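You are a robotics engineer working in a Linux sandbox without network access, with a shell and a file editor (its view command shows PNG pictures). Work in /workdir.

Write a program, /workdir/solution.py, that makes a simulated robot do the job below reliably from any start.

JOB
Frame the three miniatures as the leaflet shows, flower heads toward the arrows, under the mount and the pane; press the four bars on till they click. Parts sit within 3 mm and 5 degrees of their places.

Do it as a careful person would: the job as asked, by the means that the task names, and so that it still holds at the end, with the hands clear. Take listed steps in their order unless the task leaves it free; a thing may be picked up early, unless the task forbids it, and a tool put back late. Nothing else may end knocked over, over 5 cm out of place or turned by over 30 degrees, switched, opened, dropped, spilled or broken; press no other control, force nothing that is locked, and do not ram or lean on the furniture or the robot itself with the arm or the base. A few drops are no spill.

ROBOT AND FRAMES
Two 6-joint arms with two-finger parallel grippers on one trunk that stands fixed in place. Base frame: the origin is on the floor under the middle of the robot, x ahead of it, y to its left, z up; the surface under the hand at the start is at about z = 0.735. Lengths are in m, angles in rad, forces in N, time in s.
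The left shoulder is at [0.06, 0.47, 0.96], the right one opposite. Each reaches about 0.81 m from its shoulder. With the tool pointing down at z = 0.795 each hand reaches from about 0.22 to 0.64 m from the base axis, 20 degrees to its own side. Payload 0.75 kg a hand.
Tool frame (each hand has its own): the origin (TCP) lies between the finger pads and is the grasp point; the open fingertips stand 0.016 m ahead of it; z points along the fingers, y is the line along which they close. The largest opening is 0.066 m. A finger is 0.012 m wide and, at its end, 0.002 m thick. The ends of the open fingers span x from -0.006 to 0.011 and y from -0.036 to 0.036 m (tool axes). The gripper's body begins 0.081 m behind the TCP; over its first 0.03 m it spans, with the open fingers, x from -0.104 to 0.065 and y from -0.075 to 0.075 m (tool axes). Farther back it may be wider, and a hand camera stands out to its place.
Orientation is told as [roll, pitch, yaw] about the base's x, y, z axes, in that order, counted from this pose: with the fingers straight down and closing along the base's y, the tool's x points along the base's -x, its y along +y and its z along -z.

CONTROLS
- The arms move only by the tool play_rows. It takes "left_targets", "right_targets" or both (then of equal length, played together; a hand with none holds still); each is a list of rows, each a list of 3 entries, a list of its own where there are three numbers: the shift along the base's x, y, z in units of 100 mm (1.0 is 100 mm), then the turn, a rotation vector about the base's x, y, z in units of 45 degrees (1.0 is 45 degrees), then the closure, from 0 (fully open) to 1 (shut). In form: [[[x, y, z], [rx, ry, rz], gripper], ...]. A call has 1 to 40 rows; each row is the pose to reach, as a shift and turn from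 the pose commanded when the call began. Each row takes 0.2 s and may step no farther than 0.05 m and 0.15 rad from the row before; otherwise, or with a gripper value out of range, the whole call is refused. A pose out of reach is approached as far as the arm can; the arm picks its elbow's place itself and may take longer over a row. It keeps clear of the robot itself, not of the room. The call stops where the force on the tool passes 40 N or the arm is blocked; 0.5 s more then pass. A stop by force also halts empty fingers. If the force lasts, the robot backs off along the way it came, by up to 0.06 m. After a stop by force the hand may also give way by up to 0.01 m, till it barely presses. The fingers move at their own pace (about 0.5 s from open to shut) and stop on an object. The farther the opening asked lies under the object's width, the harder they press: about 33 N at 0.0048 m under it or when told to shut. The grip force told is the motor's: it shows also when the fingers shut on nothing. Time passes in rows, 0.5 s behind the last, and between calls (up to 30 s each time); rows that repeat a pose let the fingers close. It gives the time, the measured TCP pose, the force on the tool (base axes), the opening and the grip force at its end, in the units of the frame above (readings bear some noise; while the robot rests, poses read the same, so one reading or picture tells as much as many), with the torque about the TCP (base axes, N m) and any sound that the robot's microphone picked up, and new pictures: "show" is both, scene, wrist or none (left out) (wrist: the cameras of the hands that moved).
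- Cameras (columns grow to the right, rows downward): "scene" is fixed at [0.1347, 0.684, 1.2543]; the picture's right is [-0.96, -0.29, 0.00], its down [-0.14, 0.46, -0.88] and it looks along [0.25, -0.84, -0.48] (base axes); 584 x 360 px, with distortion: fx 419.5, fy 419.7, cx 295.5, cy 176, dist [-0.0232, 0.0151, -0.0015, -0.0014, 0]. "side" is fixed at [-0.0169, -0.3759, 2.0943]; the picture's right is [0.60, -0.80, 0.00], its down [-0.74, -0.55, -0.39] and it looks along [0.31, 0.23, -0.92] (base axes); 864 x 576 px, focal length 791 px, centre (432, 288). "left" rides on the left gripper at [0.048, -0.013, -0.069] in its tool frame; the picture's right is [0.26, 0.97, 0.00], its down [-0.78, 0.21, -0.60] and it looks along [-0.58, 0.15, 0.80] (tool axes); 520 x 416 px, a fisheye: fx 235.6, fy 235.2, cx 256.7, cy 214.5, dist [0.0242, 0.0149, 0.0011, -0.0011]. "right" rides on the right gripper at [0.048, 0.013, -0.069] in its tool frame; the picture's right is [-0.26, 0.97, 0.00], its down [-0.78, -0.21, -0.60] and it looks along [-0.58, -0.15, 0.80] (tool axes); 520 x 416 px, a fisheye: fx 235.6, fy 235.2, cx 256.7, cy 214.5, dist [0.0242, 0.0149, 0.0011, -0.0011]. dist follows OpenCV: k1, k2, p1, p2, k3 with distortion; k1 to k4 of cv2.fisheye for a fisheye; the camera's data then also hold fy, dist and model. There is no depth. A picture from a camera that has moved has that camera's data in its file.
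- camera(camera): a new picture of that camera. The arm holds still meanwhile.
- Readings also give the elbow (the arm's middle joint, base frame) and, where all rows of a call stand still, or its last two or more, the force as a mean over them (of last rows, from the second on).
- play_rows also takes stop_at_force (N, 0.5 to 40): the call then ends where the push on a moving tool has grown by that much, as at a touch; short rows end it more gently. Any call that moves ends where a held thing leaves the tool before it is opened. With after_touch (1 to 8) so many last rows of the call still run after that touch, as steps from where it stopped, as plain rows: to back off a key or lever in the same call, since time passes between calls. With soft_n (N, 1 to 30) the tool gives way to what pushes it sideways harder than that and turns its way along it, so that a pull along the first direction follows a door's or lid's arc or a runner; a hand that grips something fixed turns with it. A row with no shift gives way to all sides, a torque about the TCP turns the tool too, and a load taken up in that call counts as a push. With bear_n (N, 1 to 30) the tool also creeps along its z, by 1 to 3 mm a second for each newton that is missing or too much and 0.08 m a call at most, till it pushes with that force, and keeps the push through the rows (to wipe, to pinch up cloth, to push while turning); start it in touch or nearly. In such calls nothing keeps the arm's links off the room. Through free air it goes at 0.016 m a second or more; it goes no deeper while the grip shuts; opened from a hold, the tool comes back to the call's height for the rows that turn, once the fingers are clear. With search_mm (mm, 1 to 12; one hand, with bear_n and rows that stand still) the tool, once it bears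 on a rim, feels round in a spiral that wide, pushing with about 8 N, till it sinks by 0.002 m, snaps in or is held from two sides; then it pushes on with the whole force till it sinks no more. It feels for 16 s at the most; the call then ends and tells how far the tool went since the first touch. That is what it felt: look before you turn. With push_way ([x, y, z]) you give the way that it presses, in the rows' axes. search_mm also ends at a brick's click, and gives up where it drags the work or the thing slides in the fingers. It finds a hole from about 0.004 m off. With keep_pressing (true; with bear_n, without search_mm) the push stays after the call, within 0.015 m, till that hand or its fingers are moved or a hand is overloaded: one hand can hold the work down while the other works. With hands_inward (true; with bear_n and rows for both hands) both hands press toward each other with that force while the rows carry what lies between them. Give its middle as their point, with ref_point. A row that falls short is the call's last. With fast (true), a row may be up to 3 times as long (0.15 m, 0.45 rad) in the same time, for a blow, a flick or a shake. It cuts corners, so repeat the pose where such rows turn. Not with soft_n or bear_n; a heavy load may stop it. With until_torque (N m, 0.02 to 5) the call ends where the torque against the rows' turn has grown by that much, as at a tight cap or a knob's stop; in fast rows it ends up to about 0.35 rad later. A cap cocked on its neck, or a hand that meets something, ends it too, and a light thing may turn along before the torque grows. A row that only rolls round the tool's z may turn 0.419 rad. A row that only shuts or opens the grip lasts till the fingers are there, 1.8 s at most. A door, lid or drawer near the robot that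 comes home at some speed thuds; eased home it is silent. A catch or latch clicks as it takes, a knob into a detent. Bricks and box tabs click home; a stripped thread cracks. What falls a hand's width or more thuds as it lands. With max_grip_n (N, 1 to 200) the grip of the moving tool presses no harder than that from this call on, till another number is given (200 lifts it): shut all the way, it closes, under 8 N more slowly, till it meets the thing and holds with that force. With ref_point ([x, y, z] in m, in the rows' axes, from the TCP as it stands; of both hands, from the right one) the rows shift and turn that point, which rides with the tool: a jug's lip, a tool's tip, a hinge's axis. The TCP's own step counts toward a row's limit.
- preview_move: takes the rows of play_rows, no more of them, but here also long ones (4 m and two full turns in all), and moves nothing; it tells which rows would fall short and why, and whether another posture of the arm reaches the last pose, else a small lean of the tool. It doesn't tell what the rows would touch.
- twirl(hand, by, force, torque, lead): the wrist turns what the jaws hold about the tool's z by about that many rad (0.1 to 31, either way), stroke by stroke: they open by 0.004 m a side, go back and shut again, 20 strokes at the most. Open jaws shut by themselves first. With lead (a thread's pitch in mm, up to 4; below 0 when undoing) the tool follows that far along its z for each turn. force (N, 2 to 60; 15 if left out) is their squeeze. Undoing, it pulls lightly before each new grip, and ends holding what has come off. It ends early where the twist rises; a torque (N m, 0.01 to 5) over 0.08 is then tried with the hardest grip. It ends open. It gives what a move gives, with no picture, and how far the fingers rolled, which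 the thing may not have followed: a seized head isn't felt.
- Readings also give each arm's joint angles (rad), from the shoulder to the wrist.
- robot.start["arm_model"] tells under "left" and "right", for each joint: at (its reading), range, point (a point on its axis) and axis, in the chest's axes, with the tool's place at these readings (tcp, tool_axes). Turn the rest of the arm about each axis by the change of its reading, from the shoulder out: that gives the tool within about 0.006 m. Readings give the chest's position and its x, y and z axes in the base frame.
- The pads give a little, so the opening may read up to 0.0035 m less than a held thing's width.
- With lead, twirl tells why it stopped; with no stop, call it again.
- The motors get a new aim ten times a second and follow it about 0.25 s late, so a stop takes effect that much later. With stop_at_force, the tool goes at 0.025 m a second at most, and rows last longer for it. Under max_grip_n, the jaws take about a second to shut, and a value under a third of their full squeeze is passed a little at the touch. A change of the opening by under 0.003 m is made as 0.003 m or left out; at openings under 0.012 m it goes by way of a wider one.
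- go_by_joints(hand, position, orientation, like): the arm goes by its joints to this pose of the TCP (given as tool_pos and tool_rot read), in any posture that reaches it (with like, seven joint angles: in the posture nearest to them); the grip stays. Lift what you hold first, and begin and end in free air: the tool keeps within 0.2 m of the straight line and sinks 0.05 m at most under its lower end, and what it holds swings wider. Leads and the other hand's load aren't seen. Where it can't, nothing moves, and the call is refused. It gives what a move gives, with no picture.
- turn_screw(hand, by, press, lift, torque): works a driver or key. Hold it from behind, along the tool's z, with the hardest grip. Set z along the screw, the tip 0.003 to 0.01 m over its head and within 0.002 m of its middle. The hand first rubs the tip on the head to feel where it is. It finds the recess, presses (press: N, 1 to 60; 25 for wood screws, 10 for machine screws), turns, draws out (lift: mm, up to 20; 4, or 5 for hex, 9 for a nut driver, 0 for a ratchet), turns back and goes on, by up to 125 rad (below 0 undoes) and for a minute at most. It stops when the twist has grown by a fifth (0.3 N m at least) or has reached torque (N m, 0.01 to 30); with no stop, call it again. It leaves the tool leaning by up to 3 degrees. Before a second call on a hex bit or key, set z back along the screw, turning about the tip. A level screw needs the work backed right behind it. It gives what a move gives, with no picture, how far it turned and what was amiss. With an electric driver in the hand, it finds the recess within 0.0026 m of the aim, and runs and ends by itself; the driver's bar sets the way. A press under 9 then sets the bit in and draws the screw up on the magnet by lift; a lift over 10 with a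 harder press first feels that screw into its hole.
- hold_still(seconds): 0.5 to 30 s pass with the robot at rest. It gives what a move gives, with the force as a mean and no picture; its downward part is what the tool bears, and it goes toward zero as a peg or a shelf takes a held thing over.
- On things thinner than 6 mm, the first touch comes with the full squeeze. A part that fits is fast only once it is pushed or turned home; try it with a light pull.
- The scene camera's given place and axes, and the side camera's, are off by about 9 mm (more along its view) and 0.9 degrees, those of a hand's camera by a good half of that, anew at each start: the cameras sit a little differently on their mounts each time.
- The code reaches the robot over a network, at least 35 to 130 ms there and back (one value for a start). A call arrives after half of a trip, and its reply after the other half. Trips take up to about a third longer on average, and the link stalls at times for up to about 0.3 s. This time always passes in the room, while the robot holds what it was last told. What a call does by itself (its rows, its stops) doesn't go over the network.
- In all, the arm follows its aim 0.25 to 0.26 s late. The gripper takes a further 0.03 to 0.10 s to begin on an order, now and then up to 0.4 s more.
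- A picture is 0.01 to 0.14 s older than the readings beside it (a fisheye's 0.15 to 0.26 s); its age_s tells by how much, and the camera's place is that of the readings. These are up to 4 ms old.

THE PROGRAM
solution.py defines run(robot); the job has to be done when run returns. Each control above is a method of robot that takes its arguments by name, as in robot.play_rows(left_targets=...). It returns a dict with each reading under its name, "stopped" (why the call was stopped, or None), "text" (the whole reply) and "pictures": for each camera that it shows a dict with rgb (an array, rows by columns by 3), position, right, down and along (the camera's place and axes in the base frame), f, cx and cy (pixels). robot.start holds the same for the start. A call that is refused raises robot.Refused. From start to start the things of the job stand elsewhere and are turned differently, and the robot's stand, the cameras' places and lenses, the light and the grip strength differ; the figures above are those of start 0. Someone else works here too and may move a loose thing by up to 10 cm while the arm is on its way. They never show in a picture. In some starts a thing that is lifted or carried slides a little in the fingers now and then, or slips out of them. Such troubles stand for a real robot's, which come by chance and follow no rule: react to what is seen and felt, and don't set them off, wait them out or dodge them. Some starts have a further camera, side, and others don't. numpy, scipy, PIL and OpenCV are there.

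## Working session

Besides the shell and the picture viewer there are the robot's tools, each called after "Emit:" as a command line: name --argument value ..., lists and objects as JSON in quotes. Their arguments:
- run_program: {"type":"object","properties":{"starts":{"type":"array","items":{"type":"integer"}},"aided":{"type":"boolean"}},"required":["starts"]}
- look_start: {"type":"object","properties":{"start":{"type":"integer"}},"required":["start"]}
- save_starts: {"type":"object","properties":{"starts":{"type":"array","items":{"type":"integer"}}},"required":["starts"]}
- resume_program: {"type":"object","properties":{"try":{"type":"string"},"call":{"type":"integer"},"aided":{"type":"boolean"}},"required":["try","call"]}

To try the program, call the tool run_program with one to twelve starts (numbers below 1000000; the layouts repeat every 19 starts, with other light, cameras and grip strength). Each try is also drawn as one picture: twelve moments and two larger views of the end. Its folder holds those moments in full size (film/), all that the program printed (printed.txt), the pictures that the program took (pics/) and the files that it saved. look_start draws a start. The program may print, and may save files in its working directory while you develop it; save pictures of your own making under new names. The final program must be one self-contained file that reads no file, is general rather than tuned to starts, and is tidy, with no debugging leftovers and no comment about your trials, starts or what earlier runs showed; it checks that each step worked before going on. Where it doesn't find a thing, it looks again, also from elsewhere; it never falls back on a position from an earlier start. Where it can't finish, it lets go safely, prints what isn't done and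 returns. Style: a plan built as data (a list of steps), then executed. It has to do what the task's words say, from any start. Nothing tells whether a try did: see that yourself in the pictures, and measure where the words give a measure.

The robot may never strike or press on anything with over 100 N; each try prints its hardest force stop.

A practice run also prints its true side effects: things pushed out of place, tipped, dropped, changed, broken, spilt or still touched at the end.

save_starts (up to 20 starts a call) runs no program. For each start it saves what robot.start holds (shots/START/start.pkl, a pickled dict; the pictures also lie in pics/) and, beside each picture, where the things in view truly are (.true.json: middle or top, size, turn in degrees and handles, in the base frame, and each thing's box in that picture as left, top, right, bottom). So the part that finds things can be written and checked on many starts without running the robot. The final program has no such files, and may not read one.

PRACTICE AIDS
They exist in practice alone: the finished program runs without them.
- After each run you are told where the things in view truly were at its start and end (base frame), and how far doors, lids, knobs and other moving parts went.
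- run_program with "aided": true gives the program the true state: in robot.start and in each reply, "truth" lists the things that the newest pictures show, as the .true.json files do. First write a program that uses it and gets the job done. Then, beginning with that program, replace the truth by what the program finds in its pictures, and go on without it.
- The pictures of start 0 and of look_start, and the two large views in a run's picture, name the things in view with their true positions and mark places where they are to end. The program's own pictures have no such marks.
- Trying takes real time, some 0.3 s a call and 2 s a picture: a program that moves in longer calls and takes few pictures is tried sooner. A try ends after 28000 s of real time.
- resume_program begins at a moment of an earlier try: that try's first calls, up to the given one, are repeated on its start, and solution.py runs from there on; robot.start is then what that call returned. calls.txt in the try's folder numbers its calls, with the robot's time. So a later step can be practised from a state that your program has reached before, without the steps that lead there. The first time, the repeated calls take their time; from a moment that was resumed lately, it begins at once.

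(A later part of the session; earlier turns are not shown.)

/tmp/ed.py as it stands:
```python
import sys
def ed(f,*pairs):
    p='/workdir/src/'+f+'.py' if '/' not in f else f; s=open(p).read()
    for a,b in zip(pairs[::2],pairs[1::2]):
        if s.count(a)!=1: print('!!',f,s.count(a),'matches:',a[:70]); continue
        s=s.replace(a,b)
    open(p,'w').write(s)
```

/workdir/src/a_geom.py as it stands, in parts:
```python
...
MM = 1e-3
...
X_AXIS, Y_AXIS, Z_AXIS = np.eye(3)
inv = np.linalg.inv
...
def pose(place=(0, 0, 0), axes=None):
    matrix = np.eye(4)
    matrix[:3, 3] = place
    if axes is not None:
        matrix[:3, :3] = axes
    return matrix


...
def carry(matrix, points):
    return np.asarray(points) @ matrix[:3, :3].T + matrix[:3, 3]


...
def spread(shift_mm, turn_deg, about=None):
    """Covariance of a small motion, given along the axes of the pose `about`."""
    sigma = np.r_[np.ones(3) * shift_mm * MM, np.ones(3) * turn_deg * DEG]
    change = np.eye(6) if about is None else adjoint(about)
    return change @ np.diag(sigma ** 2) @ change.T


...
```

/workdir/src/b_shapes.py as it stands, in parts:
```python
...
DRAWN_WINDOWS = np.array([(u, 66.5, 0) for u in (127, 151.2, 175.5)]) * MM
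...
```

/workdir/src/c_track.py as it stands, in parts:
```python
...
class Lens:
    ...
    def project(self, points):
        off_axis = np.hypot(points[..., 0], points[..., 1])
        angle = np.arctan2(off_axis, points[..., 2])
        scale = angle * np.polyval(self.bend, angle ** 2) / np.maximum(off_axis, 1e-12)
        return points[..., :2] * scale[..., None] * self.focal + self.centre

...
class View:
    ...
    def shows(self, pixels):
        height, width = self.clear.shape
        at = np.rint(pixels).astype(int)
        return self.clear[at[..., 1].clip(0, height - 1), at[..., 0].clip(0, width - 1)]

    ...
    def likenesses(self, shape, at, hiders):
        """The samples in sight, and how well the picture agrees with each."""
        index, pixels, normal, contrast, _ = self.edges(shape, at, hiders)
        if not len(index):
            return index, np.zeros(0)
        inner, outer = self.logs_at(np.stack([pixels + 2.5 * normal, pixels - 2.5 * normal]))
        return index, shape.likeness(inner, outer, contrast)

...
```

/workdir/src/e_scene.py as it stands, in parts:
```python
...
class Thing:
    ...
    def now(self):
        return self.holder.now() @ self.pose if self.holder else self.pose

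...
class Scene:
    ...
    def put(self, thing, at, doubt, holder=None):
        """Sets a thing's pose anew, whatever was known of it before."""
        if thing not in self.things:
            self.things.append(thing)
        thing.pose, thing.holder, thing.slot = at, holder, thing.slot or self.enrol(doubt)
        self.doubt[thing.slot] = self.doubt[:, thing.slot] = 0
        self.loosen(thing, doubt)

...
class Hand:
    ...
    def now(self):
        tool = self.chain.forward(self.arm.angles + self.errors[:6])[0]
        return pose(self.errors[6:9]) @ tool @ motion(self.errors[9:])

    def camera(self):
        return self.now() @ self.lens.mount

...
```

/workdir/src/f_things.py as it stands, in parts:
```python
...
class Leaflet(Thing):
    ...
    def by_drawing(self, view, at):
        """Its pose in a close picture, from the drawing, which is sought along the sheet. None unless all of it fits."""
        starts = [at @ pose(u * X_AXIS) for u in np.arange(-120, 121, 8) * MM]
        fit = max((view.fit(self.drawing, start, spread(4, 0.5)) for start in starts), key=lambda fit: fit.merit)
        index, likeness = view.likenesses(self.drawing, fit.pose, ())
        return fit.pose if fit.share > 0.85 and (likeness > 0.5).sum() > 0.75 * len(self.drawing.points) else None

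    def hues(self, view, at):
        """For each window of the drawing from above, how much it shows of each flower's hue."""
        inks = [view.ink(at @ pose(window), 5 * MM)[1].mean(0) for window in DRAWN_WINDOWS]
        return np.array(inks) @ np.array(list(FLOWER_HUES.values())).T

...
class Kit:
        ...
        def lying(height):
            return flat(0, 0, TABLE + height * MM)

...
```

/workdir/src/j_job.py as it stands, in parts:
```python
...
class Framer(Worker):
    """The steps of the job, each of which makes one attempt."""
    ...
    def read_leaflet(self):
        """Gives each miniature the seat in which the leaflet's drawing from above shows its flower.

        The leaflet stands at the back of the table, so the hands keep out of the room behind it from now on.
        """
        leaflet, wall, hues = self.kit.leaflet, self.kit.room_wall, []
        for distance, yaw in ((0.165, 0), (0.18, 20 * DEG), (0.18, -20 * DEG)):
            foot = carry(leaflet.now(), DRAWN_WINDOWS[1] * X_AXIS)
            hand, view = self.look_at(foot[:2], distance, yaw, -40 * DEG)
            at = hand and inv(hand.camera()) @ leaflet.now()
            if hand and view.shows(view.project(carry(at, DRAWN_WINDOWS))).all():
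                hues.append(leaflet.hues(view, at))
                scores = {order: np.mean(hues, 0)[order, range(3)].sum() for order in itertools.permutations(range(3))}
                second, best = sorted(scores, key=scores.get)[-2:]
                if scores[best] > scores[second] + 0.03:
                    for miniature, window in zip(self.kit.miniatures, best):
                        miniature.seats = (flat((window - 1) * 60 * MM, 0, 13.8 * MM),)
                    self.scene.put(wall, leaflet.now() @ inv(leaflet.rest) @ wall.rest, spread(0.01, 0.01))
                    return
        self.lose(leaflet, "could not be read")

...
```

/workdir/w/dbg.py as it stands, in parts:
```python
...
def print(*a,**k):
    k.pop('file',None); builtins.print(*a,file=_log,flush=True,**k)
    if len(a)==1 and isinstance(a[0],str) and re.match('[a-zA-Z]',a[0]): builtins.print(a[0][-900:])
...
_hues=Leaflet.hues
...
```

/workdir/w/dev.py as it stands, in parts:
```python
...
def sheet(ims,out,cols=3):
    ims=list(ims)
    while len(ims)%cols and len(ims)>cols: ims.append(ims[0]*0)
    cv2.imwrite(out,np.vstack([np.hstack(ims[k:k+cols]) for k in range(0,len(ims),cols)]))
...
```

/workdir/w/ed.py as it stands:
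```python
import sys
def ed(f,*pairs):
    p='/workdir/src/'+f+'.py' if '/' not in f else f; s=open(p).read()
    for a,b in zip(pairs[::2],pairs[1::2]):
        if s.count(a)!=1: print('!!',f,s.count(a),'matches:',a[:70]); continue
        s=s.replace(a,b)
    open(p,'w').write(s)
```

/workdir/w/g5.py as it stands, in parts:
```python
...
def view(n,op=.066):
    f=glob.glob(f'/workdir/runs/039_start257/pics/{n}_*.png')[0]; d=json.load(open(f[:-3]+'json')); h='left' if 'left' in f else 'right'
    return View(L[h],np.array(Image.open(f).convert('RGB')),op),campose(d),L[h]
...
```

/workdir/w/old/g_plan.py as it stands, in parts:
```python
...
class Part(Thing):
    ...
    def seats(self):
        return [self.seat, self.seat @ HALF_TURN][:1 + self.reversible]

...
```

```bash
cd /workdir; cat w/h5.py w/lf.py; cat w/dbg.py; sed -n 200,288p src/f_things.py
```

```text
exec(open('/workdir/w/lf.py').read())
K=Kit(); L=K.leaflet; rng=np.random.default_rng(1)
for r,n,v,at,l in views():
    t=time.time()
    off=motion(np.r_[rng.uniform(-50,50),rng.normal(0,3,2),rng.normal(0,1,3)*DEG/MM]*MM)
    c=pose(DRAWN_WINDOWS[1]); at2=at@c@off@inv(c)
    starts=[at2@pose(u*X_AXIS) for u in np.arange(-120,121,8)*MM]
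    fits=sorted((v.fit(L.drawing,s,spread(4,.5)) for s in starts),key=lambda f:-f.merit)
    def desc(f):
        i,k=v.likenesses(L.drawing,f.pose,()); return 'u%4.0f sh %.2f lk %.2f'%((inv(at@c)@f.pose@c)[0,3]*1e3,f.share,(k>.5).sum()/len(L.drawing.points))
    f=fits[0]; other=[g for g in fits if norm((inv(f.pose@c)@g.pose@c)[:2,3])>.008]
    print(r,desc(f),'| next',desc(other[0]),'| max',max(g.share for g in other if g.found>30).round(2),(L.hues(v,f.pose)*100).round(1).ravel(),'%.1fs'%(time.time()-t),flush=True)
exec(open('/workdir/w/dev.py').read())
import re,os
def views(minrun=25):
    for f in sorted(glob.glob('/workdir/runs/*/log.txt')):
        r=f.split('/')[-2]
        if int(r[:3])<minrun: continue
        L=open(f).read().split('\n'); n=0
        for l in L:
            if m:=re.match(r' L(\d+)',l): n=int(m[1])
            if l.startswith('   hues'):
                p=f'/workdir/runs/{r}/L{n:03d}.pkl'
                try: d=pickle.load(open(p,'rb'))
                except Exception: continue
                if 'lens' not in d or 'leaflet' not in d['things']: continue
                rgb=cv2.imdecode(d['rgb'],1); lens=Lens(d['lens']|dict(rgb=rgb),d['tool']); lens.mount=d['mount']
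                yield r,n,View(lens,rgb,d['opening']),inv(d['camera'])@d['things']['leaflet'][0],l.strip()
def rect(v,at,u0=-10,u1=230,v0=-5,v1=160,s=4):
    U,V=np.meshgrid(np.arange(u0,u1,1/s),np.arange(v1,v0,-1/s)); P=np.stack([U,V,0*U],-1)*MM
    return v.colours(v.project(carry(at,P))).clip(0,255).astype(np.uint8)[...,::-1].copy()
import pickle,time,re,traceback
np.set_printoptions(suppress=True,precision=1,linewidth=220)
import builtins
_log=open('log.txt','w')
def print(*a,**k):
    k.pop('file',None); builtins.print(*a,file=_log,flush=True,**k)
    if len(a)==1 and isinstance(a[0],str) and re.match('[a-zA-Z]',a[0]): builtins.print(a[0][-900:])
def draw(v,items,s=2,gamma=.7):
    im=cv2.resize((255*(v.rgb[...,::-1].clip(0,255)/255)**gamma).astype(np.uint8),None,fx=s,fy=s,interpolation=cv2.INTER_CUBIC)
    for sh,at,hid in items:
        idx,px,n,c,w=v.edges(sh,at,hid)
        if not len(idx): continue
        o,st=v.steps(px,n,c,2,1.0); ok=((np.abs(o)<.7)&(st>0)).any(1)
        for p,k in zip(px,ok): cv2.circle(im,tuple(np.rint(((p+.5)*s-.5)*16).astype(int)),14,(0,255,0) if k else (0,0,255),-1,cv2.LINE_AA,4)
    return im
DBG=dict(n=0,fits=[],leg=None,part=None,phase='',t=0,calls=0,truth={},nudges=0)
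nm=lambda t:''.join(w[:(1 if w in('first','second','one','other') else 5)] for w in t.name.split()[:2] if w!='miniature')
_match=Scene.match
def match(self,hand,view,thing,extra=0,start=None):
    fit,acc=_match(self,hand,view,thing,extra,start); rec=[thing,fit,self.hiders(hand,thing),False,six_of(inv(self.sight(hand,thing)[0])@fit.pose),np.ndim(extra)>0]
    DBG['fits'].append(rec)
    def accept(): rec[3]=True; acc()
    return fit,accept
Scene.match=match
_look=Worker.look
def look(self,hand,*a):
    DBG['fits']=[]; view,fits=_look(self,hand,*a); DBG['n']+=1; n=DBG['n']
    recs=[r for r in DBG['fits'] if (fits[r[0]] is r[1] if r[0] in fits else not r[5])]
    s=' '.join('%s%s%s:%d/%.2f%s%s'%(nm(t),'' if ok else '=' if t in fits else '!','W'*wide,f.found,f.share,'x%.2f'%f.crosswise if f.crosswise<.8 and(t in a or t.holder is hand) else '','' if max(norm(e[:3])*1e3,norm(e[3:])/DEG)<1 else '(%.1fmm,%.1fd)'%(norm(e[:3])*1e3,norm(e[3:])/DEG)) for t,f,h,ok,e,wide in recs if t in a or t is DBG['part'] or t is self.kit.frame and f.found>6 or f.found>20 and (not ok or max(norm(e[:3])*1e3,norm(e[3:])/DEG)>2))
    print(' L%d t=%.0f c%d n%d %s'%(n,DBG['t'],DBG['calls'],DBG['nudges'],s),end=''); DBG['nudges']=0
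    p,leg=DBG['part'],DBG['leg']
    if DBG['phase'] in('pick','lay','release'):
        if p.holder is hand: e=six_of(inv(leg.grip)@inv(p.pose)); print('\n     held',e[:3]*1e3,e[3:]/DEG,end='')
        elif DBG['phase']=='pick': e=gap(p.now()@leg.grip,hand.now()); print('\n     tool',e[:3]*1e3,e[3:]/DEG,end='')
        if DBG['phase']!='pick': e=six_of(inv(leg.target())@p.now()); print('  part',e[:3]*1e3,e[3:]/DEG,'F',np.array(hand.arm.reply[hand.side+'_contact_force']),end='')
        print(' w %.1f'%(hand.arm.opening*1e3),end='')
    print()
    cv2.imwrite('L%03d.jpg'%n,draw(view,[(t.sought,f.pose,h) for t,f,h,ok,e,wide in recs]))
    pickle.dump(dict(lens=DBG['W'].hands[0].robot.start['pictures'][hand.side]|dict(rgb=None),seated={p.name:p.pose for p in self.kit.parts if p.fast},side=hand.side,camera=hand.camera(),tool=hand.now(),opening=hand.arm.opening,mount=hand.lens.mount,call=DBG['calls'],things={t.name:(t.now(),t.holder and getattr(t.holder,'name','hand')) for t in self.scene.things},rgb=cv2.imencode('.png',view.rgb.astype(np.uint8))[1]),open('L%03d.pkl'%n,'wb'))
    return view,fits
Worker.look=look
def wrap(name):
    f=getattr(Worker,name)
    def g(self,part,leg):
        DBG.update(part=part,leg=leg,phase=name)
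        if name!='release': print('==',name,part.name,leg.hand.side,'grip',leg.grip[:3,3]*1e3,'lean %.0f roll %.0f'%(np.arcsin(leg.grip[2,0])/DEG,np.arcsin(leg.grip[2,1])/DEG),'on',leg.support.name,'from',part.now()[:3,3]*1e3,'to',leg.target()[:3,3]*1e3)
        try: return f(self,leg.hand,part,leg.grip) if name=='pick' else f(self,part,leg)
        finally: DBG['phase']=''
    setattr(Worker,name,g)
for _n in('pick','lay','release'): wrap(_n)
_pick=Worker.pick
Worker.pick=lambda self,hand,part,grip:_pick(self,part,Leg(hand,grip,self.kit.table,inv(self.kit.table.now())@part.now()))
_touch=Worker.touch
def touch(self,hand,axes,thing,point):
    print('== touch',thing.name,point*1e3,hand.side,'lean %.0f'%(np.arccos(-axes[2,2])/DEG)); DBG['phase']='touch'; z=_touch(self,hand,axes,thing,point)
    print('   tips',carry(inv(thing.now())@hand.now(),FINGERTIPS)*1e3,'z %.2f'%(z*1e3),'F',hand.arm.reply[hand.side+'_contact_force']); DBG.update(phase='push',p0=hand.now(),hand=hand); return z
Worker.touch=touch
_lower=Worker.lower
def lower(self,*a): ok=_lower(self,*a); print('   ->lower',ok); return ok
Worker.lower=lower
_rub=Worker.rub
def rub(self,*a): print('   RUB',end=''); _rub(self,*a)
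Worker.rub=rub
_lift=Worker.lift_off
def lift_off(self,hand): DBG['phase']=''; print(); _lift(self,hand)
Worker.lift_off=lift_off
_nudge=Worker.nudge
def nudge(self,hand,goal,*a,**k):
    DBG['nudges']+=1; _nudge(self,hand,goal,*a,**k)
    if DBG['phase']=='pick' and isinstance(DBG['part'],Sheet):
        R=DBG['part'].now()[:3,:3].T; print('   ~ %.1f %.1f %.1f'%tuple(R@(carry(hand.now(),FINGERTIPS)-carry(goal,FINGERTIPS))*1e3),end='')
Worker.nudge=nudge
_disc=Scene.discover
def discover(self,hand,view,thing,*a,**k):
    ok=_disc(self,hand,view,thing,*a,**k)
    if ok: print('   found',thing.name,thing.now()[:3,3]*1e3,'%.0f'%(yaw_of(thing.now())/DEG),'tilt %.0f'%(np.arccos(thing.now()[2,2])/DEG))
    return ok
Scene.discover=discover
_hues=Leaflet.hues
def hues(self,view,at): h=_hues(self,view,at); print('   hues',(h*100).round(0).tolist()); return h
Leaflet.hues=hues
class Spy:
    def __init__(s,r): s.r=r; s.start=r.start; s.Refused=r.Refused
    def __getattr__(s,n):
        def f(**k):
            rep=getattr(s.r,n)(**k); DBG['calls']+=1; DBG['t']=rep.get('t',DBG['t'])
            for l in rep['text'].split('\n'):
                if re.search('heard|stopped|short by',l): print('   >> c%d'%DBG['calls'],l[:200])
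            for t in rep.get('truth',()) if n=='camera' else ():
                key=t['name']; c=np.array(t['centre']); old=DBG['truth'].setdefault(key,[])
                if all(norm(c-o)>.006 for o in old):
                    held=DBG['part'] is not None and isinstance(DBG['part'].holder,Hand) and DBG['part'].name.split()[-2:][0] in key and DBG['part'] in DBG['W'].scene.things
                    if len(old)>=1+('bar' in key and 'board' not in key) and not held: print('   TRUTH',key,c*1e3,t['yaw'],t['tilt'])
                    if not held: old.append(c)
            return rep
        return f
_take=Arm.take
def take(self,reply):
    _take(self,reply)
    if DBG['phase']=='push' and DBG['hand'].arm is self: print('  ',gap(DBG['p0'],DBG['hand'].now())[:3]*1e3,'%.0fN'%reply[self.side+'_contact_force'][2],end='')
Arm.take=take
_init=Worker.__init__
def init(self,robot): _init(self,robot); DBG['W']=self
Worker.__init__=init
_run=run
def run(robot):
    t0=time.time()
    try: _run(Spy(robot))
    except Exception: print(traceback.format_exc())
    print('robot time %.0f real %.0f cpu %.0f looks %d'%(DBG['t'],time.time()-t0,time.process_time(),DBG['n']))
_follow=Arm.follow
MOVES=[]
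def follow(self,path,free=True):
    b,tr=self.angles,self.learnt.copy(); ok=_follow(self,path,free)
    MOVES.append(dict(side=self.side,call=DBG['calls'],n=len(path),free=free,before=b,prev=([b]+list(path))[-2],goal=path[-1],got=self.angles,cmd=self.chain.inverse(self.aim,self.angles),trail=tr,lead=self.trail(self.angles,np.zeros(6))[0],reach=norm(self.chain.wrist(self.read)-self.chain.shoulder),err=gap(self.chain.forward(path[-1])[0],self.read),ok=ok))
    if len(MOVES)%5==0 or DBG['phase']=='pick': pickle.dump(MOVES,open('moves.pkl','wb'))
    return ok
Arm.follow=follow
_rake=Worker.rake
def rake(self,part):
    print('== rake',part.name,part.now()[:3,3]*1e3); _st=Worker.steer
    def steer(s,hand,goal,free=True):
        _st(s,hand,goal,free); print('  ',carry(hand.now(),FINGERTIPS)*1e3,np.array(hand.arm.reply[hand.side+'_contact_force']))
    Worker.steer=steer
    try: _rake(self,part)
    finally: Worker.steer=_st
Worker.rake=rake
        """What the middle line of a face shows: gilt, wood with both sockets, bare wood or none of these."""
        length = self.shape.size[0]
        points, logs = view.surface(at, np.arange(4 * MM - length, length - 4 * MM, MM), [v], [z])
        light, socket = logs.mean(1), 85 * MM if length > 0.1 else 15 * MM
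        depth = np.median(light) - max(light[abs(points[:, 0] - u) < 5 * MM].min() for u in (-socket, socket))
        redder, yellower = np.median(-np.diff(logs), 0)
        return None if redder < 0.08 else "gilt" if yellower > 1.2 * redder else "sockets" if depth > 0.12 else "wood"

    def recognised(self, view, fit, sides):
        _, half, height = self.shape.size
        facing = np.sign(inv(fit.pose)[1, 3])
        top, wall = self.marks(view, fit.pose, 0, height), self.marks(view, fit.pose, facing * half, height / 2)
        marked = top == ("sockets" if 2 * half > height else "wood")
        goes_on = self.shape.size[0] < 0.1 and max(view.ends(self.shape, fit.pose, X_AXIS)[1]) > 0
        in_sight = view.shows(view.project(carry(fit.pose, self.shape.hull))).all()
        if not marked or goes_on or sides[4] < 0.55 or not in_sight:
            return None
        return fit.pose if (wall == "gilt") == (facing > 0) else fit.pose @ HALF_TURN

    def confirmed(self, view, fit):
        return True


def upsets_of(part):
    """The ways in which a miniature or a bar may lie after a fall."""
    def upset(kind, shape, tips, grasps, **more):
        return kind(f"fallen {part.name}", shape, part.rest, part.slack,
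                    original=part, tips=tips, grasps=grasps, **more)

    def either_way(degrees, *axes):
        return [way * degrees * DEG * axis for way in (-1, 1) for axis in axes]

    if isinstance(part, Miniature):
        grasps = [(0, yaw, offset, 1.2 * MM) for yaw in (0, np.pi / 2) for offset in (-12 * MM, 12 * MM)]
        return [upset(BlankMiniature, part.shape, either_way(108, X_AXIS, Y_AXIS), grasps, turns=part.turns, sure=0.7)]
    length = part.shape.size[0]
    fallen = partial(upset, FallenBar, sketch=fallen_bar_sketch(length / MM), whole=0.4, sure=0.5, enough=0.4)
    tips = either_way(84, X_AXIS) if length > 0.1 else either_way(118, Y_AXIS)
    return [fallen(fallen_bar_shape(length / MM, 10.2, 13.2), tips, [(0, 0, u * length, 3 * MM) for u in (-0.5, 0.5)]),
            fallen(fallen_bar_shape(length / MM, 6.6, 20.4), [48 * DEG * X_AXIS],
                   [(abs(u), 0, u * length, 13 * MM) for u in (-0.3, 0, 0.3)])]


class Kit:
    """Everything that lies on the table."""

    def __init__(self):
        def lying(height):
            return flat(0, 0, TABLE + height * MM)

        def either_way(*seats):
            return tuple(seat @ flip for seat in seats for flip in (np.eye(4), HALF_TURN))

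        self.table = Thing("table", table_shape(), lying(0))
        self.trunk = Thing("trunk", TRUNK, np.eye(4))
        self.room_wall = Thing("wall", room_wall_shape(), pose(0.15 * Y_AXIS))
        self.frame = Thing("frame", frame_shape(), lying(0), turns=(-150, -30), whole=0.7, sure=0.7, enough=0.65)
        self.leaflet = Leaflet("leaflet", leaflet_shape(), lying(1) @ pose(axes=turn(X_AXIS * 75.5 * DEG)), (1, 1, 0.2),
                               (-105, -75), whole=0.6, sure=0.7)
        self.boards = [Thing(f"{which} board", board_shape(), lying(0), whole=0.5, sure=0.8)
                       for which in ("one", "other")]
        self.miniatures = [Miniature(f"{colour} miniature", miniature_shape(), lying(7), (7, 3, 3), (-135, -45),
                                     sure=0.6, inlaid=miniature_shape(True), rims=(5.6 * MM,))
                           for colour in FLOWER_HUES]
        self.mount = Sheet("mount", mount_shape(), lying(9), (7, 3, 2), sure=0.75, enough=0.5,
                           inlaid=mount_shape(True), seats=either_way(flat(0, 0, 19.8 * MM)), rims=(5.2 * MM,))
        self.pane = Sheet("pane", pane_shape(), lying(9), (7, 3, 2), sure=0.5, enough=0.5, least=1.0,
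                          seats=either_way(flat(0, 0, 21.8 * MM)), rims=(3.2 * MM,), proud=2 * MM)
        long_seats = either_way(*(flat(0, v * MM, 25 * MM) for v in (37, -37)))
        short_seats = either_way(*(flat(u * MM, 0, 25 * MM, np.pi / 2) for u in (102, -102)))
        self.long_bars = [Bar(f"{which} long bar", bar_shape(112.4), lying(3), (4, 8, 2), enough=0.45, seats=long_seats,
                              inlaid=bar_shape(112.4, True), rims=(6 * MM,), proud=1.5 * MM)
                          for which in ("first", "second")]
        self.short_bars = [Bar(f"{which} short bar", bar_shape(26), lying(3), (4, 8, 8), whole=0.9, enough=0.45,
                               seats=short_seats, inlaid=bar_shape(26, True), rims=(12.6 * MM, 6 * MM), proud=1.5 * MM,
                               vague=6.5 * MM)
                           for which in ("first", "second")]
        self.frame_sides = [
            Thing("side", fallen_bar_shape(half, 8, 25), pose=flat(way * u, way * v, 0, yaw), holder=self.frame)
            for half, u, v, yaw in ((113, 0, 39, 0), (48, 104, 0, np.pi / 2)) for way in (-MM, MM)]
        self.pictures_spot = None
        self.bars = self.long_bars + self.short_bars
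        self.parts = [self.mount, *self.miniatures, *self.bars, self.pane]
        for part in self.miniatures + self.bars:
            part.upsets = upsets_of(part)
        self.upsets = [upset for part in self.parts for upset in part.upsets]

    def loose_parts(self):
        return [part for part in self.parts if not part.seated]
```

```bash
cd /workdir/w; cat > e50.py <<'EOF'
from ed import ed
ed('f_things', '''        """Its pose in a close picture, from the drawing, which is sought along the sheet. None unless all of it fits."""
        starts = [at @ pose(u * X_AXIS) for u in np.arange(-120, 121, 8) * MM]
        fit = max((view.fit(self.drawing, start, spread(4, 0.5)) for start in starts), key=lambda fit: fit.merit)
        index, likeness = view.likenesses(self.drawing, fit.pose, ())
        return fit.pose if fit.share > 0.85 and (likeness > 0.5).sum() > 0.75 * len(self.drawing.points) else None
''', '''        """Its pose in a close picture, by the drawing, which is sought along the sheet. None unless all of it fits."""
        starts = [at @ pose(u * X_AXIS) for u in np.arange(-120, 121, 8) * MM]
        fit = max((view.fit(self.drawing, start, spread(4, 0.5)) for start in starts), key=lambda fit: fit.merit)
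        likeness = view.likenesses(self.drawing, fit.pose, ())[1]
        return fit.pose if fit.share > 0.9 and (likeness > 0.5).sum() > 0.78 * len(self.drawing.points) else None
''')
ed('j_job', '''            at = hand and inv(hand.camera()) @ leaflet.now()
            if hand and view.shows(view.project(carry(at, DRAWN_WINDOWS))).all():
                hues.append(leaflet.hues(view, at))
''', '''            at = hand and leaflet.by_drawing(view, inv(hand.camera()) @ leaflet.now())
            if at is not None and view.shows(view.project(carry(at, DRAWN_WINDOWS))).all():
                shift = carry(inv(leaflet.now()) @ hand.camera() @ at, DRAWN_WINDOWS[1]) - DRAWN_WINDOWS[1]
                self.scene.put(leaflet, leaflet.now() @ pose(shift * X_AXIS), leaflet.lying(5, 2))
                hues.append(leaflet.hues(view, at))
''')
EOF
python e50.py; cd ..; grep -n "def look\b" -A 30 src/*.py | head -60; grep -n "def lose" -A 14 src/*.py; grep -n "def room_wall_shape" -A 8 src/b_shapes.py; grep -n "def likenesses" -A 16 src/c_track.py
```

```text
src/i_skills.py:19:    def look(self, hand, *loose):
src/i_skills.py-20-        """Takes a picture and follows the things in it, of which some may have moved. Gives it and their fits."""
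src/i_skills.py-21-        view, fits, load = hand.picture(), {}, hand.load()
src/i_skills.py-22-        for thing in sorted(self.scene.things, key=lambda thing: (thing is not load, -len(thing.shape.boxes))):
src/i_skills.py-23-            if len(thing.shape.points) and self.scene.knows(thing) and norm(gap(thing.now(), hand.now())[:3]) < 0.4:
src/i_skills.py-24-                leeway = thing.lying(5, 3) if thing in loose else None
src/i_skills.py-25-                if thing is load:
src/i_skills.py-26-                    leeway = spread([4, 0.2, 4], [1, 8, 1], inv(load.pose) @ pose(FINGERTIPS))
src/i_skills.py-27-                fits[thing] = self.scene.track(hand, view, thing, leeway)
src/i_skills.py-28-        return view, {thing: fit for thing, fit in fits.items() if fit}
src/i_skills.py-29-
src/i_skills.py-30-    def lose(self, thing, reason):
src/i_skills.py-31-        thing.lost_at, thing.seated = thing.now(), False
src/i_skills.py-32-        (thing.original if isinstance(thing, Upset) else thing).losses += 1
src/i_skills.py-33-        self.scene.forget(thing)
src/i_skills.py-34-        raise Trouble(f"the {thing.name} {reason}")
src/i_skills.py-35-
src/i_skills.py-36-    def confirm(self, hand, thing):
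src/i_skills.py-37-        """Looks whether a thing is still in its place.
src/i_skills.py-38-
src/i_skills.py-39-        One that was missed and then found there again is believed, and so is a board, which a held sheet can hide.
src/i_skills.py-40-        """
src/i_skills.py-41-        view, fits = self.look(hand, thing)
src/i_skills.py-42-        believed = thing.back_in_place() or thing.invisible or thing in self.kit.boards
src/i_skills.py-43-        if not (believed or (thing in fits and thing.confirmed(view, fits[thing]))):
src/i_skills.py-44-            self.lose(thing, "is not where it was")
src/i_skills.py-45-
src/i_skills.py-46-    def go(self, hand, path, free=True):
src/i_skills.py-47-        arrived, part = hand.arm.follow(path, free), hand.load()
src/i_skills.py-48-        reason = hand.arm.reply["stopped"] or "it could not reach its goal"
src/i_skills.py-49-        if part and not arrived:
src/i_skills.py:30:    def lose(self, thing, reason):
src/i_skills.py-31-        thing.lost_at, thing.seated = thing.now(), False
src/i_skills.py-32-        (thing.original if isinstance(thing, Upset) else thing).losses += 1
src/i_skills.py-33-        self.scene.forget(thing)
src/i_skills.py-34-        raise Trouble(f"the {thing.name} {reason}")
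src/i_skills.py-35-
src/i_skills.py-36-    def confirm(self, hand, thing):
src/i_skills.py-37-        """Looks whether a thing is still in its place.
src/i_skills.py-38-
src/i_skills.py-39-        One that was missed and then found there again is believed, and so is a board, which a held sheet can hide.
src/i_skills.py-40-        """
src/i_skills.py-41-        view, fits = self.look(hand, thing)
src/i_skills.py-42-        believed = thing.back_in_place() or thing.invisible or thing in self.kit.boards
src/i_skills.py-43-        if not (believed or (thing in fits and thing.confirmed(view, fits[thing]))):
src/i_skills.py-44-            self.lose(thing, "is not where it was")
156:def room_wall_shape():
157-    shape = Shape(plain=True)
158-    shape.box(-2000, 2000, 0, 500, -2000, 2000)
159-    return shape.done()
160-
161-
162-def trunk_shape():
163-    """The robot's own platform and the columns of its arms, in the base frame."""
164-    shape = Shape(plain=True)
224:    def likenesses(self, shape, at, hiders):
225-        """The samples in sight, and how well the picture agrees with each."""
226-        index, pixels, normal, contrast, _ = self.edges(shape, at, hiders)
227-        if not len(index):
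228-            return index, np.zeros(0)
229-        inner, outer = self.logs_at(np.stack([pixels + 2.5 * normal, pixels - 2.5 * normal]))
230-        return index, shape.likeness(inner, outer, contrast)
231-
232-    def tinting(self, shape, poses):
233-        """For each of some poses of the pane, the share of its outline along which the picture takes on its tint."""
234-        pixels = [self.project(carry_all(poses, (shape.points + side * 2.5 * MM * shape.outward)[::4]))
235-                  for side in (-1, 1)]
236-        off = tint(*map(self.logs_at, pixels)) - 0.8 * PANE_TINT
237-        likeness = np.exp(-(off.mean(-1) / 0.075) ** 2 - (off.std(-1) / 0.026) ** 2)
238-        return (likeness * self.shows(pixels[0]) * self.shows(pixels[1])).mean(-1)
239-
240-    def sides(self, shape, at, hiders):
```

```bash
cd /workdir; cat w/mk.sh; cat w/drop.py w/c3.py; sed -n '/def read_leaflet/,/could not be read/p' src/j_job.py
```

```text
#!/bin/bash
# mk.sh test.py : solution.py = sources + test
cd /workdir; python3 - "$@" <<'P'
import sys,glob,re
s='\n\n\n'.join(open(f).read().strip() for f in sorted(glob.glob('src/[a-y]_*.py'))+sys.argv[1:])+'\n'
open('solution.py','w').write(re.sub(r'\n{4,}','\n\n\n',s))
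P
python3 -c "import ast;ast.parse(open('/workdir/solution.py').read())"
import zlib
PLAN=None
def _plan(robot):
    rng=np.random.default_rng(zlib.crc32(np.array(robot.start['left_tool_pos']).round(3).tobytes()+robot.start['pictures']['left']['rgb'][200,200:220].tobytes()))
    return rng
_fly=Worker.fly
def fly(self,hand,goal):
    p=hand.load()
    if p and DBG['phase']=='lay' and DBG['leg'].support is self.kit.frame:
        key=p.name.split()[-1]; n=DROPS.get(p.name,DROPS.get(key,0)); done=DBG.setdefault('drops',{}).get(p.name,0)
        far=norm(gap(hand.now(),goal)[:2])>0.06
        if done<n and far and DBG['rng'].random()<n-done:
            DBG['drops'][p.name]=done+1; path=flight(hand,goal)
            if path:
                xy=np.array([hand.chain.forward(a)[0][:2,3] for a in path]); s=np.r_[0,np.cumsum(norm(np.diff(xy,axis=0),axis=1))]
                lo,hi=SPAN.get(key,(0.05,1)); want=max(s[-1]*DBG['rng'].uniform(lo,hi),0.01)
                DBG['drop']=int(min(np.searchsorted(s,want),len(path)-1)); print('#### DROP',p.name,'row',DBG['drop'],'of',len(path),'%.0f mm before the end'%((s[-1]-want)*1e3))
                builtins.print('forced drop:',p.name)
    try: _fly(self,hand,goal)
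    finally: DBG['drop']=None
Worker.fly=fly
_ga=Spy.__getattr__
def ga(s,n):
    f=_ga(s,n)
    def g(**k):
        d=DBG.get('drop')
        if n=='play_rows' and d is not None:
            (name,rows),=k.items()
            if d>=len(rows): DBG['drop']=d-len(rows)
            else:
                DBG['drop']=None; rows=[[r[0],r[1],0.0 if i>=d else r[2]] for i,r in enumerate(rows)][:d+3]
                rep=dict(f(**{name:rows})); rep['stopped']='dropped'; return rep
        rep=f(**k)
        if n=='camera':
            for t in rep.get('truth',()): DBG.setdefault('now',{})[t['name']]=t
        return rep
    return g
Spy.__getattr__=ga
_lr=likeliest_rest
def likeliest_rest(pane,sights,spot,things):
    at,s=_lr(pane,sights,spot,things); t=DBG.get('now',{}); W=DBG['W']; F=W.kit.frame.now()
    e=inv(F)@at; print('   TRACE share %.2f'%s,'in frame',e[:3,3]*1e3,'yaw %.1f tilt %.1f'%((yaw_of(e)/DEG+90)%180-90,np.arccos(e[2,2])/DEG),end='')
    tr=None
    if 'clear pane' in t:
        a,b=t['clear pane'],t['triple picture frame']; tr=inv(flat(*b['centre'][:2],TABLE,b['yaw']*DEG))@flat(*a['centre'],a['yaw']*DEG)
        print('  true',tr[:3,3]*1e3-[0,0,1],'yaw %.1f'%((yaw_of(tr)/DEG+90)%180-90),'tilt',a['tilt'],end='')
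    print(); DBG['traces']=DBG.get('traces',0)+1
    pickle.dump(dict(sights=[(dict(vars(v.lens),all_rays=None,masks={}),v.rgb.astype(np.uint8),v.clear,eye) for v,eye in sights],spot=spot,things=[(x.name,x.now(),x.shape.boxes) for x in things],frame=F,true=tr,tilt=t.get('clear pane',{}).get('tilt')),open('T%02d.pkl'%DBG['traces'],'wb'))
    return at,s
_mp=make_plan
def make_plan(f):
    plan=_mp(f); DBG['rng']=_plan(f.hands[0].robot)
    for s in plan:
        if s.name.startswith(('turn over','free what')): s.tries*=2
    return plan[:[s.name for s in plan].index(LAST)+1] if LAST else plan
DROPS={}; SPAN={}; LAST=None
_rel=Worker.release
def release(self,part,leg):
    _rel(self,part,leg); print('   released: seated',part.seated,'misfit',np.array(part.misfit(leg.target()))*1e3)
Worker.release=release
    def read_leaflet(self):
        """Gives each miniature the seat in which the leaflet's drawing from above shows its flower.

        The leaflet stands at the back of the table, so the hands keep out of the room behind it from now on.
        """
        leaflet, wall, hues = self.kit.leaflet, self.kit.room_wall, []
        for distance, yaw in ((0.165, 0), (0.18, 20 * DEG), (0.18, -20 * DEG)):
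            foot = carry(leaflet.now(), DRAWN_WINDOWS[1] * X_AXIS)
            hand, view = self.look_at(foot[:2], distance, yaw, -40 * DEG)
            at = hand and leaflet.by_drawing(view, inv(hand.camera()) @ leaflet.now())
            if at is not None and view.shows(view.project(carry(at, DRAWN_WINDOWS))).all():
                shift = carry(inv(leaflet.now()) @ hand.camera() @ at, DRAWN_WINDOWS[1]) - DRAWN_WINDOWS[1]
                self.scene.put(leaflet, leaflet.now() @ pose(shift * X_AXIS), leaflet.lying(5, 2))
                hues.append(leaflet.hues(view, at))
                scores = {order: np.mean(hues, 0)[order, range(3)].sum() for order in itertools.permutations(range(3))}
                second, best = sorted(scores, key=scores.get)[-2:]
                if scores[best] > scores[second] + 0.03:
                    for miniature, window in zip(self.kit.miniatures, best):
                        miniature.seats = (flat((window - 1) * 60 * MM, 0, 13.8 * MM),)
                    self.scene.put(wall, leaflet.now() @ inv(leaflet.rest) @ wall.rest, spread(0.01, 0.01))
                    return
        self.lose(leaflet, "could not be read")
```

```bash
cd /workdir; cat > w/c4.py <<'EOF'
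DROPS={}; SPAN={}; LAST="read the leaflet"
_bd=Leaflet.by_drawing
def by_drawing(self,view,at):
    r=_bd(self,view,at)
    if r is None: print('drawing not found')
    else: print('drawing shift',((carry(inv(at)@r,DRAWN_WINDOWS[1])-DRAWN_WINDOWS[1])*1e3).round(1)); builtins.print('shift',((carry(inv(at)@r,DRAWN_WINDOWS[1])-DRAWN_WINDOWS[1])*1e3).round(1),(_hues(self,view,r)*100).round(1).ravel())
    return r
Leaflet.by_drawing=by_drawing
_rl=Framer.read_leaflet
def read_leaflet(self):
    _rl(self); print('order '+str([(m.name[:6],round(m.seats[0][0,3]*1e3)) for m in self.kit.miniatures])+' leaflet %s'%(self.kit.leaflet.now()[:3,3]*1e3).round())
Framer.read_leaflet=read_leaflet
EOF
w/mk.sh w/dbg.py w/drop.py w/c4.py
```

```text
(no output)
```

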